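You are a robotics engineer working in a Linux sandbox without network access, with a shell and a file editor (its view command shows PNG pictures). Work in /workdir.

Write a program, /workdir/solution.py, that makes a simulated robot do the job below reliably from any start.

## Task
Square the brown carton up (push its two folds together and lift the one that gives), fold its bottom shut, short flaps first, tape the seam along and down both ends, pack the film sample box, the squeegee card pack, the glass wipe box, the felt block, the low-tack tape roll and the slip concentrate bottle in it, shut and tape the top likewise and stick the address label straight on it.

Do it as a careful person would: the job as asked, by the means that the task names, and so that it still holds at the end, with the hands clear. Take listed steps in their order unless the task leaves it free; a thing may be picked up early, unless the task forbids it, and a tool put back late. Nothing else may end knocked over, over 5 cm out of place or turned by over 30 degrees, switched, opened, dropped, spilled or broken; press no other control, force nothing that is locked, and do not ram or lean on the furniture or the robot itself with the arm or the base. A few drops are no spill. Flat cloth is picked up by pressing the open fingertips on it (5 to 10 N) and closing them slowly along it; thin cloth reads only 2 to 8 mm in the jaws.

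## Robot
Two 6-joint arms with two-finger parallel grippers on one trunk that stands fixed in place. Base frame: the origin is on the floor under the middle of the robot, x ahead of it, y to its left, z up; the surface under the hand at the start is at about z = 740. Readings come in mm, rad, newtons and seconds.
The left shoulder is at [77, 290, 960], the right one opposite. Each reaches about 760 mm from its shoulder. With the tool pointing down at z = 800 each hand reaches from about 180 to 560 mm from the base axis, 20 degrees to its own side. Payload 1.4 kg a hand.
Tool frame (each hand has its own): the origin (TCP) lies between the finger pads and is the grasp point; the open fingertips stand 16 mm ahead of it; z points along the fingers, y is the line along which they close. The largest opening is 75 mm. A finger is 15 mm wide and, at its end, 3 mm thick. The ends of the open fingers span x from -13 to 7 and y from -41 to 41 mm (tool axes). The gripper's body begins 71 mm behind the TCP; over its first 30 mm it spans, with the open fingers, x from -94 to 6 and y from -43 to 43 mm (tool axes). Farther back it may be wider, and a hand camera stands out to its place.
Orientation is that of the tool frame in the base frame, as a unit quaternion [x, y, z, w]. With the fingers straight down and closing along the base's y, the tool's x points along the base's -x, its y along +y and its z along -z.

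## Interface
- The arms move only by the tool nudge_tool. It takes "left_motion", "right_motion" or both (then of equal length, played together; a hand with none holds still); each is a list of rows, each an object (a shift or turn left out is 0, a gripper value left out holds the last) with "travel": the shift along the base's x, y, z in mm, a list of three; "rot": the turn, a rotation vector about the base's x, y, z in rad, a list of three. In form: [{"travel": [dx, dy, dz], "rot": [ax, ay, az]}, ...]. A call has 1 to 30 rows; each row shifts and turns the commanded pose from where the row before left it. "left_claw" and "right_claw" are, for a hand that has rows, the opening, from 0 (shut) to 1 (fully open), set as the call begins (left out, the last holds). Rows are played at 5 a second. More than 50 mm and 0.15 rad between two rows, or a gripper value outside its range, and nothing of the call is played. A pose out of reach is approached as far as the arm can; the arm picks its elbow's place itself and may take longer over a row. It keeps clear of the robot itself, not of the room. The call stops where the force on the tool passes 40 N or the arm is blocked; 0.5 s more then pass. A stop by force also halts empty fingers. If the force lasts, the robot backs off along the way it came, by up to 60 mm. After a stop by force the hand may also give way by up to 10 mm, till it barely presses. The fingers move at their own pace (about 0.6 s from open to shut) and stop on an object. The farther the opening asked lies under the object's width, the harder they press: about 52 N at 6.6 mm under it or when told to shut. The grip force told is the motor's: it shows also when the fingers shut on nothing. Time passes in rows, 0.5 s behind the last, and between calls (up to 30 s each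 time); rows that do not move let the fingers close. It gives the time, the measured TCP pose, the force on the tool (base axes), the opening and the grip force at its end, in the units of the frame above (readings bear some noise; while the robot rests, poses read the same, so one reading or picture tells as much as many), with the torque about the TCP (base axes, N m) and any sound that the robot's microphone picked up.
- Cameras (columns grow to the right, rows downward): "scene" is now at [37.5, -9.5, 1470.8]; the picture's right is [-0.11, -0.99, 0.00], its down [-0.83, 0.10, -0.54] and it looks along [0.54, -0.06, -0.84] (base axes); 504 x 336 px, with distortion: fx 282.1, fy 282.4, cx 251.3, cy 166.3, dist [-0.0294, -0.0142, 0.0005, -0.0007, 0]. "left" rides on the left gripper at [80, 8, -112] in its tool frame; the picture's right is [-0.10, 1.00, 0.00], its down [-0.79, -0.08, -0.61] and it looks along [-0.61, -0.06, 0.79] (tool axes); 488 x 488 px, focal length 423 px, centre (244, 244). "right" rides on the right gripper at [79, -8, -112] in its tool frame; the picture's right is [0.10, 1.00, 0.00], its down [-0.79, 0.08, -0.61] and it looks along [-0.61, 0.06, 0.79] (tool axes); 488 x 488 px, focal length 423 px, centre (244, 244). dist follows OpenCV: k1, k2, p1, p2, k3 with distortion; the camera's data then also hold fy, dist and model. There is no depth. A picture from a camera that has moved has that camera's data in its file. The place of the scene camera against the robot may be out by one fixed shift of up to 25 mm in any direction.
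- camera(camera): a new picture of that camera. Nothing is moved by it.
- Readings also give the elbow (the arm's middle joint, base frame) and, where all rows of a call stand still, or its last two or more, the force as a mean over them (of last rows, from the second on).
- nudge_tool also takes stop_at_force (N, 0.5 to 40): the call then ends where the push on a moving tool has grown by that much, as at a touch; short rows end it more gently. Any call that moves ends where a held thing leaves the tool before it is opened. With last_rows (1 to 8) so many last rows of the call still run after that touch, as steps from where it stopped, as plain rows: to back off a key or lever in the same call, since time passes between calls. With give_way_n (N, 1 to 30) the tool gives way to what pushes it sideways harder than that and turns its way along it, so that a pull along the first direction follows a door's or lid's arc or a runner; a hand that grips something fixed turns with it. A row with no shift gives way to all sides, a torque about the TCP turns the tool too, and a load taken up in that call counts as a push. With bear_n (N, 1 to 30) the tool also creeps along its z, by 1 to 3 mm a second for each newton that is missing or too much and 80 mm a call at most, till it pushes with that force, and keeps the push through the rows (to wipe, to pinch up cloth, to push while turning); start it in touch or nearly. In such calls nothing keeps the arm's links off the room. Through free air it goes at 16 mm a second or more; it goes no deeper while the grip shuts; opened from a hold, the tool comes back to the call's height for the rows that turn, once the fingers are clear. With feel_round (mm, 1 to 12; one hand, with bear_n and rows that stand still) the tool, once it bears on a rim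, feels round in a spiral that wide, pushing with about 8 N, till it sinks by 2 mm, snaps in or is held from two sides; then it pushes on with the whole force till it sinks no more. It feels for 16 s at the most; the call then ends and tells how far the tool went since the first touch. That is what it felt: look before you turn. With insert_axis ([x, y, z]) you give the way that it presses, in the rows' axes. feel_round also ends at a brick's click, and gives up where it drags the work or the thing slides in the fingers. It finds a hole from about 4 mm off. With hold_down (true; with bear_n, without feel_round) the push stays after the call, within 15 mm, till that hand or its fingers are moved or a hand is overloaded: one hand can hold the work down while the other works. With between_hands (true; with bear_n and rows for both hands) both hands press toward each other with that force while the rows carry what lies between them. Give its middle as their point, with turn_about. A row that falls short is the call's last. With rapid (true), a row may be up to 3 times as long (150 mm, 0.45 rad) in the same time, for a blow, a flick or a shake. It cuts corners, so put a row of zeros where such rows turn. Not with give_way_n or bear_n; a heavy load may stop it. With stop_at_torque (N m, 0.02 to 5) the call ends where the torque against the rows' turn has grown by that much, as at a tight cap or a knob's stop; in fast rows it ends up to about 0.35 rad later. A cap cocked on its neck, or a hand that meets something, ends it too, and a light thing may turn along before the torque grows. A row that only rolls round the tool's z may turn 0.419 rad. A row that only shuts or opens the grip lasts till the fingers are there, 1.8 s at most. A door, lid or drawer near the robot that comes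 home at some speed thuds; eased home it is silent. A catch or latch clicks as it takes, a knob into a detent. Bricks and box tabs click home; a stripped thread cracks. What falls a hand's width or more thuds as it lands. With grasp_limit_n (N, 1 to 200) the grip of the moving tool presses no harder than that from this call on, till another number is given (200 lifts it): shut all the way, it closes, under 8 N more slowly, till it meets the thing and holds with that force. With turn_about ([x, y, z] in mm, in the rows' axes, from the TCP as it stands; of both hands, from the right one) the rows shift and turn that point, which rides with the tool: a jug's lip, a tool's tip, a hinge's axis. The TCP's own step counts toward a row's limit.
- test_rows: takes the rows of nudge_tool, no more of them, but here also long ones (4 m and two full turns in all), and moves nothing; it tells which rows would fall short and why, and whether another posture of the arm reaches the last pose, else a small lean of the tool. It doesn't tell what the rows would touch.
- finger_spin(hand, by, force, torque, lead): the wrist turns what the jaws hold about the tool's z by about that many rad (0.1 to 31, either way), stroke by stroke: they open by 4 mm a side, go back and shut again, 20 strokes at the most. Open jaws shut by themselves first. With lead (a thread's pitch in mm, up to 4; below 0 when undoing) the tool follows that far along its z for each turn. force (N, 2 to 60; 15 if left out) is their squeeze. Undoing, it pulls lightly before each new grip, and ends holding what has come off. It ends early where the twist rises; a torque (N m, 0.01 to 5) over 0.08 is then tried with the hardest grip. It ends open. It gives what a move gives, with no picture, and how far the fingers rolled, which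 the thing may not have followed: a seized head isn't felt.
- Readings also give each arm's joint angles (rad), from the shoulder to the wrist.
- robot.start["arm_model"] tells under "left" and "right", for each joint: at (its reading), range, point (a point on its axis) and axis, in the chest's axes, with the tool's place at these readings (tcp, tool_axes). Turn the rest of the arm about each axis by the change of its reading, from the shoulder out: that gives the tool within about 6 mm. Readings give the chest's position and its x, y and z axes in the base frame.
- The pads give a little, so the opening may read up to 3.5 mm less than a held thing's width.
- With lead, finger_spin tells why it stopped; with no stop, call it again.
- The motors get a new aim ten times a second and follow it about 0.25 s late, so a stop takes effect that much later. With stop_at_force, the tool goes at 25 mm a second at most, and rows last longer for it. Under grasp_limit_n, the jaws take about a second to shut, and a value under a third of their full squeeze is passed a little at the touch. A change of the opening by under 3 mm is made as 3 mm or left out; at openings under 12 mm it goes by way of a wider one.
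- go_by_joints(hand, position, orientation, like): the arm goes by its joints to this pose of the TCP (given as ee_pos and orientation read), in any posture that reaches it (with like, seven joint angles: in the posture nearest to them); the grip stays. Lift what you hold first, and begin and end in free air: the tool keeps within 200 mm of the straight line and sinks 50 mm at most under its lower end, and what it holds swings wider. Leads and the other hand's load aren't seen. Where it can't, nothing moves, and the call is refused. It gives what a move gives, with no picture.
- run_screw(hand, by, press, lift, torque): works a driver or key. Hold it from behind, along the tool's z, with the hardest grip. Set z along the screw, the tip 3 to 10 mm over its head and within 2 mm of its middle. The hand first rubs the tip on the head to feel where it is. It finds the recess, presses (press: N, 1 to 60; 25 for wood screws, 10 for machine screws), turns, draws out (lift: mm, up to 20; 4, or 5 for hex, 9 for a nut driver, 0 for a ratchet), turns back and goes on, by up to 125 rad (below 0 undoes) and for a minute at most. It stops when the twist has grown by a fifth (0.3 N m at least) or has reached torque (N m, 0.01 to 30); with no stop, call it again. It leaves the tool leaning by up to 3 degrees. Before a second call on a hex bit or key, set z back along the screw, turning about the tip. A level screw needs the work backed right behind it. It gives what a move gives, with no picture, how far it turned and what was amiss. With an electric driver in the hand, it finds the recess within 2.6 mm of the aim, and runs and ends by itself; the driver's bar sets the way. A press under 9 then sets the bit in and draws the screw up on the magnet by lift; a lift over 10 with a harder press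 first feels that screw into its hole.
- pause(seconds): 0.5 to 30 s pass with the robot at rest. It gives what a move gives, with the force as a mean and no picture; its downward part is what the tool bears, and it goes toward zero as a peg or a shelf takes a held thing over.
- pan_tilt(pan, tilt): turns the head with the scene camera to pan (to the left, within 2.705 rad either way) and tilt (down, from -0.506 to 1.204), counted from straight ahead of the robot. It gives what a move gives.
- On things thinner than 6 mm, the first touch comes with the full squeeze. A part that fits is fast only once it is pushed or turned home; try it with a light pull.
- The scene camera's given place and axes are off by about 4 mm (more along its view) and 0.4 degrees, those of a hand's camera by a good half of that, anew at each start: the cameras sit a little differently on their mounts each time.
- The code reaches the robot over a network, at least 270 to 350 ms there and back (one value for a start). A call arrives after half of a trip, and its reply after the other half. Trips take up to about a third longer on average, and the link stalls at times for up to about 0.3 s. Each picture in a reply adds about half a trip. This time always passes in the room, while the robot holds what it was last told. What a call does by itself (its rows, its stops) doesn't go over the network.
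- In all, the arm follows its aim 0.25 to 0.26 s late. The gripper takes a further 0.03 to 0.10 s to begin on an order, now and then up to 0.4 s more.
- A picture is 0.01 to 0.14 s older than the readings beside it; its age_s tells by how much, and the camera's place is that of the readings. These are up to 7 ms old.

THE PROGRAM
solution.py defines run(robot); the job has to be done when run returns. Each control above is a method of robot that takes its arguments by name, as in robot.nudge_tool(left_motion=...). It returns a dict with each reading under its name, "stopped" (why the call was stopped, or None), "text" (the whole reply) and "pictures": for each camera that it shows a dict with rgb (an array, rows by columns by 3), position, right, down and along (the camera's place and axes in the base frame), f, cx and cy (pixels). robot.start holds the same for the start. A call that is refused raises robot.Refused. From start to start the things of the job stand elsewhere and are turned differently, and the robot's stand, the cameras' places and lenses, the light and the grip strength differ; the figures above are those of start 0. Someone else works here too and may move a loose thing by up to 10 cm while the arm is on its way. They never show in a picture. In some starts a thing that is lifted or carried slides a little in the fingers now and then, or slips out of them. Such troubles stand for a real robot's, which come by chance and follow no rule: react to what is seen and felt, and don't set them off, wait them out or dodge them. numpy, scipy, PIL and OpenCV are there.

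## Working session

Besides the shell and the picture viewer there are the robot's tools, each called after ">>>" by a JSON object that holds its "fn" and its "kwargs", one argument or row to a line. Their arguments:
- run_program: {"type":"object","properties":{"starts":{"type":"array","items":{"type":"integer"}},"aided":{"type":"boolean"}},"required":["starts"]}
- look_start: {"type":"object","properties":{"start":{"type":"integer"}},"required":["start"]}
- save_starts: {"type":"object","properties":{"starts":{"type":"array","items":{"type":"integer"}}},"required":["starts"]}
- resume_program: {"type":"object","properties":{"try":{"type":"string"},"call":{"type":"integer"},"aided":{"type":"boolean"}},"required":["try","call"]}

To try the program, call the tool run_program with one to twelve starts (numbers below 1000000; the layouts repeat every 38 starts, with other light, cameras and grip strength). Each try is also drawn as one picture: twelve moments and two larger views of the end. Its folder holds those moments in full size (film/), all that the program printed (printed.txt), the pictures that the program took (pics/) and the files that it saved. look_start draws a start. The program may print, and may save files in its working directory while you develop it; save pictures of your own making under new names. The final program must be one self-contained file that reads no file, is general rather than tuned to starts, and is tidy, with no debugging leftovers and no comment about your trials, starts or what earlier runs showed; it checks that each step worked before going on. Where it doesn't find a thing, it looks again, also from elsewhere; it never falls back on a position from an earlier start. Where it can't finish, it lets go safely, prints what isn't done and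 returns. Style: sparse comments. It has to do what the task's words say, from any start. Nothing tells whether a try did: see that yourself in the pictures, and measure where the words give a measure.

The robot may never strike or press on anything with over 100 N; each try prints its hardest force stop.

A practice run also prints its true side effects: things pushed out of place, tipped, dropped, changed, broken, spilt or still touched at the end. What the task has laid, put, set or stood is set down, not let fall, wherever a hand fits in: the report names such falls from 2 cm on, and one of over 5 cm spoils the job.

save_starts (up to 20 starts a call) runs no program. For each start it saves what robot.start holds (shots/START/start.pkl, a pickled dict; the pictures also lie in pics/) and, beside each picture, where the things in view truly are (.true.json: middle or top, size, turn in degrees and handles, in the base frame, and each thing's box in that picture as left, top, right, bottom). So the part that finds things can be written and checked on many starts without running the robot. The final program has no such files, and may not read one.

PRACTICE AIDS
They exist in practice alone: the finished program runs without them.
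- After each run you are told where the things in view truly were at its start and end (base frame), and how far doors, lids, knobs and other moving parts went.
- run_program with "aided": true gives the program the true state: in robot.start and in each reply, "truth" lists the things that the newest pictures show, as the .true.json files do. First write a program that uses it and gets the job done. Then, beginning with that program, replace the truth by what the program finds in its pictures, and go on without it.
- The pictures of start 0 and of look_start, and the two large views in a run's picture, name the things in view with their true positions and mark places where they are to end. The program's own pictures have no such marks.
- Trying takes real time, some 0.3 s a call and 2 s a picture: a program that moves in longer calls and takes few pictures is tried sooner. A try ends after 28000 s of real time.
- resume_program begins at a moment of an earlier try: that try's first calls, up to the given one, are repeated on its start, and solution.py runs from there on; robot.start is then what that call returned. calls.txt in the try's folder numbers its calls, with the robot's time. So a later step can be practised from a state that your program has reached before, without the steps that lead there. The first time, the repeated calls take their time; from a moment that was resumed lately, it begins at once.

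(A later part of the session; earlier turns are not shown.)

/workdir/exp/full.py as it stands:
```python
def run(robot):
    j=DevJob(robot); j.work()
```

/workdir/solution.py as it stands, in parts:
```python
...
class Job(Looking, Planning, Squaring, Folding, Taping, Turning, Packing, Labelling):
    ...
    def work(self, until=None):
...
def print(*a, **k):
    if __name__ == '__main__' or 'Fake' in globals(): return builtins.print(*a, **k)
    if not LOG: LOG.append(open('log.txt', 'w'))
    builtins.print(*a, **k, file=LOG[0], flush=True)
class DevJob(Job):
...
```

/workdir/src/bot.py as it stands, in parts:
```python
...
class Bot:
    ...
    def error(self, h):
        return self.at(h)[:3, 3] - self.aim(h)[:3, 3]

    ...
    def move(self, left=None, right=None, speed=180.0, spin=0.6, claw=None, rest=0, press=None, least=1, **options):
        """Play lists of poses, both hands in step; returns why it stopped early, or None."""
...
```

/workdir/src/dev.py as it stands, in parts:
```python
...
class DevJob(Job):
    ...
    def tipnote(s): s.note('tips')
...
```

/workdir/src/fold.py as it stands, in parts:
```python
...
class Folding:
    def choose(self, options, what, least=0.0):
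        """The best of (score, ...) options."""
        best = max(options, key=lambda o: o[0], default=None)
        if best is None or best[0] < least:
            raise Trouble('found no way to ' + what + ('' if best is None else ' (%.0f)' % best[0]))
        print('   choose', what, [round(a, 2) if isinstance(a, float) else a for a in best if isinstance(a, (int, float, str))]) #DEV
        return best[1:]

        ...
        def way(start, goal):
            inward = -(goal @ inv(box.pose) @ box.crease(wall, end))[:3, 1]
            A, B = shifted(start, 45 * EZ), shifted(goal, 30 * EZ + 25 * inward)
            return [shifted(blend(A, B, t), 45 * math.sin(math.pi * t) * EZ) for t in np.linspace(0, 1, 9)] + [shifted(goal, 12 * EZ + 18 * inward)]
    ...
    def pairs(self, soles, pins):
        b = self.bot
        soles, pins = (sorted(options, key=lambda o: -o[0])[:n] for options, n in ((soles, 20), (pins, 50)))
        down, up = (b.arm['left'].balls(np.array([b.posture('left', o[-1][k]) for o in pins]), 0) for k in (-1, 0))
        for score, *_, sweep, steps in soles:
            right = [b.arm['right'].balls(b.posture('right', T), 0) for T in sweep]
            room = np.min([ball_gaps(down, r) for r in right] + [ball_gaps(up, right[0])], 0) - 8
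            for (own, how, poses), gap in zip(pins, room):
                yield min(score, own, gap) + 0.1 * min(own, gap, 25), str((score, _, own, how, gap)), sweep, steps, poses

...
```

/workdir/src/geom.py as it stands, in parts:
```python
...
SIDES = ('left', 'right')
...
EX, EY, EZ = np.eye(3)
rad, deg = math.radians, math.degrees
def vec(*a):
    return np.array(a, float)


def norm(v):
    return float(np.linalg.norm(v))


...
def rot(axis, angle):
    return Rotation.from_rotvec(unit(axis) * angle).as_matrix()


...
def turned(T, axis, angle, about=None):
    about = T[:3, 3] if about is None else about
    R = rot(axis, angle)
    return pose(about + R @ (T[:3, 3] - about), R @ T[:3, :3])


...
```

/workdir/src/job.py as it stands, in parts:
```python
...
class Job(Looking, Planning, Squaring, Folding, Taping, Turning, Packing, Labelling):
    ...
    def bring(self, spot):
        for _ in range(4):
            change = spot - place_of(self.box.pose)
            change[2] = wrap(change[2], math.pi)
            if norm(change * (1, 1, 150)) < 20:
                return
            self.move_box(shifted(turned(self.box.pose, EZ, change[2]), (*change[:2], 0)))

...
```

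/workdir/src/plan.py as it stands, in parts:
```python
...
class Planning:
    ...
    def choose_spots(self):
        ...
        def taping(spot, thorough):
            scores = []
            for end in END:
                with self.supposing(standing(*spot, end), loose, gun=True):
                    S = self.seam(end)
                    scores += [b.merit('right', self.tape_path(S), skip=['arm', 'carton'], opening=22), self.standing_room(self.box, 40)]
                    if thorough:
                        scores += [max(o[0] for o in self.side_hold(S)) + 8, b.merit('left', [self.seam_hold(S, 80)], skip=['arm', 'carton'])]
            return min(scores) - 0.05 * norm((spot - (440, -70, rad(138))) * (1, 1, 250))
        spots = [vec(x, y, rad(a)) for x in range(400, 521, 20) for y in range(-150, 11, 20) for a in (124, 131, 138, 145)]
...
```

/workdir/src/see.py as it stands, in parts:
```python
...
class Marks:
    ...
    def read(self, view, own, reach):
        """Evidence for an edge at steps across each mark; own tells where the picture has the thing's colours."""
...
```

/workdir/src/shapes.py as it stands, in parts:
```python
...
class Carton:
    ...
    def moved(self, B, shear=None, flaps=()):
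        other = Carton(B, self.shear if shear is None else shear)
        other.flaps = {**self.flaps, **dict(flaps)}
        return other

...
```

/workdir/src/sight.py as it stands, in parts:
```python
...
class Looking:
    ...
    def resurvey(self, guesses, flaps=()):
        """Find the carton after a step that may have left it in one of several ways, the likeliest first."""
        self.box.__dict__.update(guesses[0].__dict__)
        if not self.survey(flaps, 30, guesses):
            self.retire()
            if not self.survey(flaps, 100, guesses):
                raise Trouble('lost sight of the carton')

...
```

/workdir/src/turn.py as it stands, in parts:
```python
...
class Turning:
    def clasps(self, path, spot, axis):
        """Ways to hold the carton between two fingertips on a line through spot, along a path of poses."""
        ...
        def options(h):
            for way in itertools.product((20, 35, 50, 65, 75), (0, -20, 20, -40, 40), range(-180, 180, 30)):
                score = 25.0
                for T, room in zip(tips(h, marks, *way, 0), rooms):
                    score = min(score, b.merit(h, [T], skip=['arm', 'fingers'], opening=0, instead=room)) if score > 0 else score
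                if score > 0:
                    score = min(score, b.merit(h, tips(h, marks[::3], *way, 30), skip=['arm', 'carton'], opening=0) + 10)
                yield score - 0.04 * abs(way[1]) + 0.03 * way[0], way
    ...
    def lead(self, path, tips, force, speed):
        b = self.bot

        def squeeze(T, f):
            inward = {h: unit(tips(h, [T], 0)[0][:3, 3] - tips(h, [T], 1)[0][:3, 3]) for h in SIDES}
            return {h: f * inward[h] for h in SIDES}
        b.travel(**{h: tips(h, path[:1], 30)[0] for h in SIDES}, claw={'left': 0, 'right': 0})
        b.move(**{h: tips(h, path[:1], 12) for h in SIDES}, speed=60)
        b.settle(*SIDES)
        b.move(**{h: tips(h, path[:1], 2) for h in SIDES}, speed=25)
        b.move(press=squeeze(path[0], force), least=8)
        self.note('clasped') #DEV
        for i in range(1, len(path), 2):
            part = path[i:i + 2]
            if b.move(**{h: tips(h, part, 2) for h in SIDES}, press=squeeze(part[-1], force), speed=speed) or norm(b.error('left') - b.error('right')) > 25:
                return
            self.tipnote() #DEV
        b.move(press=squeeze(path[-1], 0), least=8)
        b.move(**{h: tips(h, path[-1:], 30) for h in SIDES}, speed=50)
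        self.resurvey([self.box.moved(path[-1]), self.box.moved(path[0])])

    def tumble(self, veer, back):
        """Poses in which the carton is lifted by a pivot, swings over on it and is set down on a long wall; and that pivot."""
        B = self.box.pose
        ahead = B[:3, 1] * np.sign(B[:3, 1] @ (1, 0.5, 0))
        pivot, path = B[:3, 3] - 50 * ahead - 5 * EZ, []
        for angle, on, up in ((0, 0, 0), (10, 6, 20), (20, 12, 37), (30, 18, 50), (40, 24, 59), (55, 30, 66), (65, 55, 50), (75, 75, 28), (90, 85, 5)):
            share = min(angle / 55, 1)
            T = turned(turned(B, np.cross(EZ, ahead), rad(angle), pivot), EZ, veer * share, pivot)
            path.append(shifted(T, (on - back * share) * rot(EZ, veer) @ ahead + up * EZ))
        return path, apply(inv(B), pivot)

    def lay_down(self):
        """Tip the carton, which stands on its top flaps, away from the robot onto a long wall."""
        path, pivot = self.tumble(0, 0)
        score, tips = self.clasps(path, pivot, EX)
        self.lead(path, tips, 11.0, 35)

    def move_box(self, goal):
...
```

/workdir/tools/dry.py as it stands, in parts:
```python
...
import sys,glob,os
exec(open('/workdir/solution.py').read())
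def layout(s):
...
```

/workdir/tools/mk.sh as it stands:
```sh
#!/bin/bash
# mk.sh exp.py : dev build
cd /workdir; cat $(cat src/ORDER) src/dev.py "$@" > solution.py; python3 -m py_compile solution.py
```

```bash
cd /workdir && python3 - <<'EOF'
s=open('src/turn.py').read()
s=s.replace("""        path, pivot = self.tumble(0, 0)
        score, tips = self.clasps(path, pivot, EX)
        self.lead(path, tips, 11.0, 35)
""","""        for last in (False, True):
            ways = [(*self.clasps(path, pivot, EX), path) for path, pivot in map(self.tumble, (rad(-15), rad(-30)))]
            if last or max(way[0] for way in ways) > 6:
                break
            self.bring(vec(max(430, self.bounds[0, 0] + 115), -80, rad(122)))
        tips, path = self.choose(ways, 'lay the carton down', -4)
        self.lead(path, tips, 11.0, 35)
""")
s=s.replace("def tumble(self, veer, back):","def tumble(self, veer):").replace("(on - back * share) * rot(EZ, veer) @ ahead","on * rot(EZ, veer) @ ahead")
s=s.replace("""            share = min(angle / 55, 1)
            T = turned(turned(B, np.cross(EZ, ahead), rad(angle), pivot), EZ, veer * share, pivot)""","""            T = turned(turned(B, np.cross(EZ, ahead), rad(angle), pivot), EZ, veer * min(angle / 55, 1), pivot)""")
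a=s.index("        for i in range(1, len(path), 2):"); z=s.index("    def tumble(")
s=s[:a]+'''        done = 0
        for done in range(2, len(path), 2):
            part = path[done - 1:done + 1]
            stop = b.move(**{h: tips(h, part, 2) for h in SIDES}, press=squeeze(part[-1], force), speed=speed)
            self.tipnote() #DEV
            if stop or norm(b.error('left') - b.error('right')) > 30:
                break
        b.move(press=squeeze(path[done], 0), least=8)
        b.move(**{h: tips(h, [path[done]], 30) for h in SIDES}, speed=50)
        self.resurvey([self.box.moved(T) for T in (path[-1], path[0], path[done])])

'''+s[z:]
open('src/turn.py','w').write(s)
s=open('src/plan.py').read()
s=s.replace("return min(scores) - 0.05 * norm((spot - (440, -70, rad(138))) * (1, 1, 250))","return min(*scores, 18) - 0.07 * norm((spot - (440, -80, rad(136))) * (1, 1, 250))")
open('src/plan.py','w').write(s)
s=open('src/fold.py').read()
s=s.replace("str((score, _, own, how, gap)), sweep","str((round(score), _, round(own), how, round(gap))), sweep").replace("[round(a, 2) if isinstance(a, float)","[round(float(a), 1) if isinstance(a, float)")
open('src/fold.py','w').write(s)
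EOF
tools/mk.sh exp/full.py && time python3 tools/dry.py 15 | cut -c1-200
```

```text
== 15
CK look round 4s cpu 1
   choose tape the carton here [14.5]
   choose pack the carton here [24.7]
   flat spot 18.6 [445.  -40.   -1.6] [445.  -40.   -1.6]
   spots [445. -40. -90.] [440. -50. 145.] [385.4  45.7 142. ]
CK plan the work 4s cpu 7
   clearing glass wipe box [629. 127.]
   choose reach the glass wipe box [11.7, 'left']
   clearing glass wipe box [508.8 206.2]
   choose put the glass wipe box down [25.0]
CK make room 38s cpu 8
   flat spot 18.6 [445.  -40.   -1.6] [445.  -40.   -1.6]
CK square the carton up 92s cpu 11
   choose stand the carton up [17.1, 'left', 25, 30, 0]
CK stand it bottom up 116s cpu 14
   choose fold the right bottom flap [0.3, 'right', 200, 30]
   choose fold the left bottom flap [1.6, 'right', 160, -30]
   choose set the right bottom flap [-1.4, 'right', -30]
CK short bottom 172s cpu 15
   choose fold the front bottom flap [7.7, "(6, ['right', -20, 90], 15, (32, -20, 55, -90), 15)"]
   choose fold the back bottom flap [0.2, "(-1, ['right', 160, 90], 23, (85, 0, 55, 90), 17)"]
CK fold the bottom 226s cpu 18
   choose turn the tape gun [18.9, 35, -50, -30]
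CK gun bottom 258s cpu 20
CK held 272s cpu 20
   choose hold the carton [23.9, 0, 120, 55, 120]
CK side 320s cpu 21
CK down 331s cpu 21
CK tape the bottom 365s cpu 22
   choose move the carton [28.3]
  !! margin left -0.21 [0.32, 1.43, 0.24, 1.47, 0.25, -1.58]
   choose lay the carton down [25.6]
  !! margin left -0.21 [0.31, 1.43, 0.24, 1.47, 0.25, -1.58]
   choose stand the carton up [21.6, 'left', 25, 15, 0]
CK turn it over 427s cpu 35
CK glass wipe box 455s cpu 36
CK low-tack tape roll 484s cpu 37
CK squeegee card pack 512s cpu 39
   choose put the film sample box down [25.0]
CK film sample box 558s cpu 40
CK felt block 582s cpu 41
   choose put the slip concentrate bottle down [25.0]
CK slip concentrate bottle 628s cpu 43
   choose move the carton [29.5]
CK move it to be taped 647s cpu 46
   choose fold the right top flap [2.9, 'right', 180, 30]
   choose fold the left top flap [12.0, 'right', 160, 0]
   choose set the right top flap [4.9, 'right', -20]
CK short top 706s cpu 48
   choose fold the back top flap [5.5, "(3, ['right', 20, -60], 21, (20, -20, 45, -90), 33)"]
   choose fold the front top flap [1.1, "(-1, ['right', 200, -90], 24, (85, -20, 30, -90), 24)"]
CK fold the top 754s cpu 51
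CK gun top 765s cpu 51
CK held 779s cpu 52
   choose hold the carton [24.3, 0, 120, 35, 120]
CK side 826s cpu 53
CK down 838s cpu 53
CK tape the top 873s cpu 54
CK put the tape gun back 895s cpu 54
   choose take the label [4.6, 20, 90]
   choose press the label on [24.0, 'right', 0, 10]
CK address label 967s cpu 56
CK clear the hands 971s cpu 56
dry: 416 calls, 971 s sim, 55.1 s cpu
real	0m55.744s
user	0m55.806s
sys	0m0.085s
```

```bash
cd /workdir && sed -i 's/tips(h, marks\[::3\], \*way, 30)/tips(h, [path[0], path[-1]], *way, 30)/' src/turn.py && cat > exp/full.py <<'EOF'
def run(robot):
    j=DevJob(robot)
    try: j.work()
    except Exception as e:
        if j.fake: raise
        import traceback; print(traceback.format_exc()); builtins.print('FAILED after', j.done[-1:], repr(e)[:100])
EOF
tools/mk.sh exp/full.py && cat > tools/dryall.sh <<'EOF'
#!/bin/bash
# dryall.sh layouts... : dry runs from a frozen copy, two at a time, into v/dry/N.txt
mkdir -p /workdir/v/dry; cp /workdir/solution.py /workdir/v/dry/frozen.py
export OMP_NUM_THREADS=1 OPENBLAS_NUM_THREADS=1 SOL=/workdir/v/dry/frozen.py
printf '%s\n' "$@" | xargs -P ${P:-2} -I{} sh -c 'python3 /workdir/tools/dry.py {} > /workdir/v/dry/{}.txt 2>&1'
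EOF
chmod +x tools/dryall.sh && sed -i "s#exec(open('/workdir/solution.py').read())#exec(compile(open(os.environ.get('SOL','/workdir/solution.py')).read(),os.environ.get('SOL','/workdir/solution.py'),'exec'))#" tools/dry.py && (P=1 nohup tools/dryall.sh 5 1 16 $(seq 0 37 | grep -vx -e 5 -e 1 -e 16 -e 15) > /dev/null 2>&1 &) ; sleep 200; for n in 5 1 16; do cat v/dry/$n.txt | grep -v "^CK\|choose fold" | cut -c1-150; done
```

```text
== 5
   choose tape the carton here [16.3]
   choose pack the carton here [24.7]
   flat spot 25.0 [ 345.  -140.    -1.6] [ 345.  -140.    -1.6]
   spots [ 345. -140.  -90.] [420. -90. 138.] [385.4  45.7 142. ]
   clearing low-tack tape roll [409.  97.]
   choose put the low-tack tape roll down [25.0]
   clearing glass wipe box [242. 185.]
   choose reach the glass wipe box [4.5, 'right']
   clearing failed: no free way for the left and right arm
   clearing glass wipe box [242. 185.]
   choose reach the glass wipe box [4.5, 'right']
   clearing failed: no free way for the left and right arm
   clearing glass wipe box [242. 185.]
   choose reach the glass wipe box [4.5, 'right']
   clearing failed: no free way for the left and right arm
   flat spot 25.0 [ 345.  -140.    -1.6] [ 345.  -140.    -1.6]
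   choose stand the carton up [0.6, 'left', 25, 60, 0]
   choose set the right bottom flap [2.7, 'right', -20]
   choose turn the tape gun [18.9, 35, -50, -30]
   choose hold the carton [23.9, 0, 120, 55, 120]
   choose lay the carton down [23.5]
   choose stand the carton up [17.1, 'left', 25, 30, 0]
TROUBLE found no way to reach the glass wipe box (-1) after ['turn it over']
dry: 161 calls, 390 s sim, 27.8 s cpu
== 1
   choose tape the carton here [15.8]
   choose pack the carton here [23.8]
   flat spot 18.6 [495.  -40.   -1.6] [495.  -40.   -1.6]
   spots [495. -40. -90.] [420. -90. 131.] [398.3  63.1 145. ]
   clearing glass wipe box [420. 238.]
   choose put the glass wipe box down [23.5]
   clearing low-tack tape roll [727. 193.]
   choose reach the low-tack tape roll [14.3, 'left']
   clearing felt block [608. 197.]
   choose reach the felt block [8.7, 'left']
   clearing felt block [508. 217.]
   choose put the felt block down [25.0]
   flat spot 18.6 [495.  -40.   -1.6] [495.  -40.   -1.6]
   choose stand the carton up [15.9, 'left', 25, 30, -40]
   choose set the right bottom flap [2.7, 'right', -20]
   choose turn the tape gun [18.6, 45, -50, -30]
   choose hold the carton [19.2, 60, 120, 55, 120]
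   choose lay the carton down [24.9]
   choose stand the carton up [21.1, 'left', 25, 15, 0]
   choose put the film sample box down [25.0]
   choose put the slip concentrate bottle down [25.0]
   choose move the carton [23.0]
   choose set the right top flap [4.9, 'right', -20]
   choose hold the carton [22.7, 60, 120, 55, 120]
TROUBLE found no way to take the label (-92) after ['put the tape gun back']
dry: 383 calls, 908 s sim, 53.0 s cpu
== 16
   choose tape the carton here [15.0]
   choose pack the carton here [19.3]
   flat spot 17.353677928232514 [ 485.7 -197.1   -1.4] [ 470.  -170.    -1.6]
   spots [ 470. -170.  -90.] [480. -70. 138.] [448.1 158.7 160. ]
   clearing squeegee card pack [642. 306.]
   choose put the squeegee card pack down [25.0]
   clearing low-tack tape roll [456. 207.]
   choose put the low-tack tape roll down [3.7]
   clearing glass wipe box [584. 156.]
   clearing failed: found no way to put the glass wipe box down (-0)
   clearing slip concentrate bottle [510.  68.]
   choose put the slip concentrate bottle down [1.5]
   clearing felt block [614.  62.]
   clearing failed: found no way to put the felt block down (-106)
   clearing glass wipe box [584. 156.]
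   clearing failed: found no way to put the glass wipe box down (-0)
   clearing felt block [614.  62.]
   clearing failed: found no way to put the felt block down (-106)
   clearing glass wipe box [584. 156.]
   clearing failed: found no way to put the glass wipe box down (-0)
   clearing felt block [614.  62.]
   clearing failed: found no way to put the felt block down (-106)
   clearing film sample box [720. 128.]
   choose reach the film sample box [16.5, 'left']
   clearing film sample box [499.8 227. ]
   clearing failed: found no way to put the film sample box down
   clearing film sample box [499.8 227. ]
   clearing failed: found no way to put the film sample box down
   clearing film sample box [499.8 227. ]
   clearing failed: found no way to put the film sample box down
   flat spot 17.353677928232514 [ 485.7 -197.1   -1.4] [ 470.  -170.    -1.6]
   choose slide the carton [14.0]
   flat spot 25.0 [ 470.  -170.    -1.6] [ 470.  -170.    -1.6]
  !! margin right -0.13 [-0.41, 1.14, 0.82, 1.66, 0.63, -0.73]
  !! margin right -0.13 [-0.41, 1.14, 0.82, 1.66, 0.63, -0.73]
   choose stand the carton up [15.9, 'left', 25, 30, -40]
   choose set the right bottom flap [-1.4, 'right', -30]
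   choose turn the tape gun [13.9, 55, -80, 30]
   choose hold the carton [16.1, 60, 120, 55, 120]
   choose move the carton [5.2]
  !! margin left -0.3 [0.42, 1.33, 0.24, 1.46, 0.68, -1.94]
  !! margin left -0.3 [0.42, 1.33, 0.24, 1.46, 0.68, -1.94]
  !! margin left -0.46 [0.38, 1.34, 0.24, 1.49, 0.69, -2.0]
   choose lay the carton down [25.6]
  !! margin left -0.46 [0.37, 1.34, 0.24, 1.49, 0.69, -2.0]
   choose stand the carton up [21.6, 'left', 25, 15, 0]
TROUBLE found no way to reach the glass wipe box after ['turn it over']
dry: 201 calls, 479 s sim, 42.1 s cpu
```

```bash
cd /workdir; ls; wc -l src/*.py; grep TROUBLE v/dry/*.txt; grep -c margin v/dry/*.txt; ps aux | grep dry | head
```

```text
__pycache__
ck
exp
pics
runs
shots
solution.py
src
start0
tools
v
    29 src/base0.py
   298 src/bot.py
    87 src/cam.py
   211 src/dev.py
   146 src/find.py
   193 src/fold.py
   129 src/geom.py
   128 src/job.py
    82 src/label.py
   235 src/pack.py
   103 src/plan.py
   129 src/room.py
   186 src/see.py
    81 src/shapes.py
   247 src/sight.py
   160 src/square.py
   207 src/tape.py
    80 src/turn.py
  2731 total
v/dry/1.txt:TROUBLE found no way to take the label (-92) after ['put the tape gun back']
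v/dry/16.txt:TROUBLE found no way to reach the glass wipe box after ['turn it over']
v/dry/5.txt:TROUBLE found no way to reach the glass wipe box (-1) after ['turn it over']
v/dry/0.txt:2
v/dry/1.txt:0
v/dry/16.txt:6
v/dry/2.txt:0
v/dry/3.txt:0
v/dry/5.txt:0
agent     7753  0.0  0.1   5260  4188 ?        S    18:11   0:00 /bin/bash tools/dryall.sh 5 1 16 0 2 3 4 6 7 8 9 10 11 12 13 14 17 18 19 20 21 22 23 24 25 26 27 28 29 30 31 32 33 34 35 36 37
agent     7761  0.0  0.0   3660  2372 ?        S    18:11   0:00 xargs -P 1 -I{} sh -c python3 /workdir/tools/dry.py {} > /workdir/v/dry/{}.txt 2>&1
agent     7788  0.0  0.1   5260  4156 ?        S    18:15   0:00 sh -c python3 /workdir/tools/dry.py 3 > /workdir/v/dry/3.txt 2>&1
agent     7803  0.0  0.0   4320  2644 ?        S    18:15   0:00 grep dry
```

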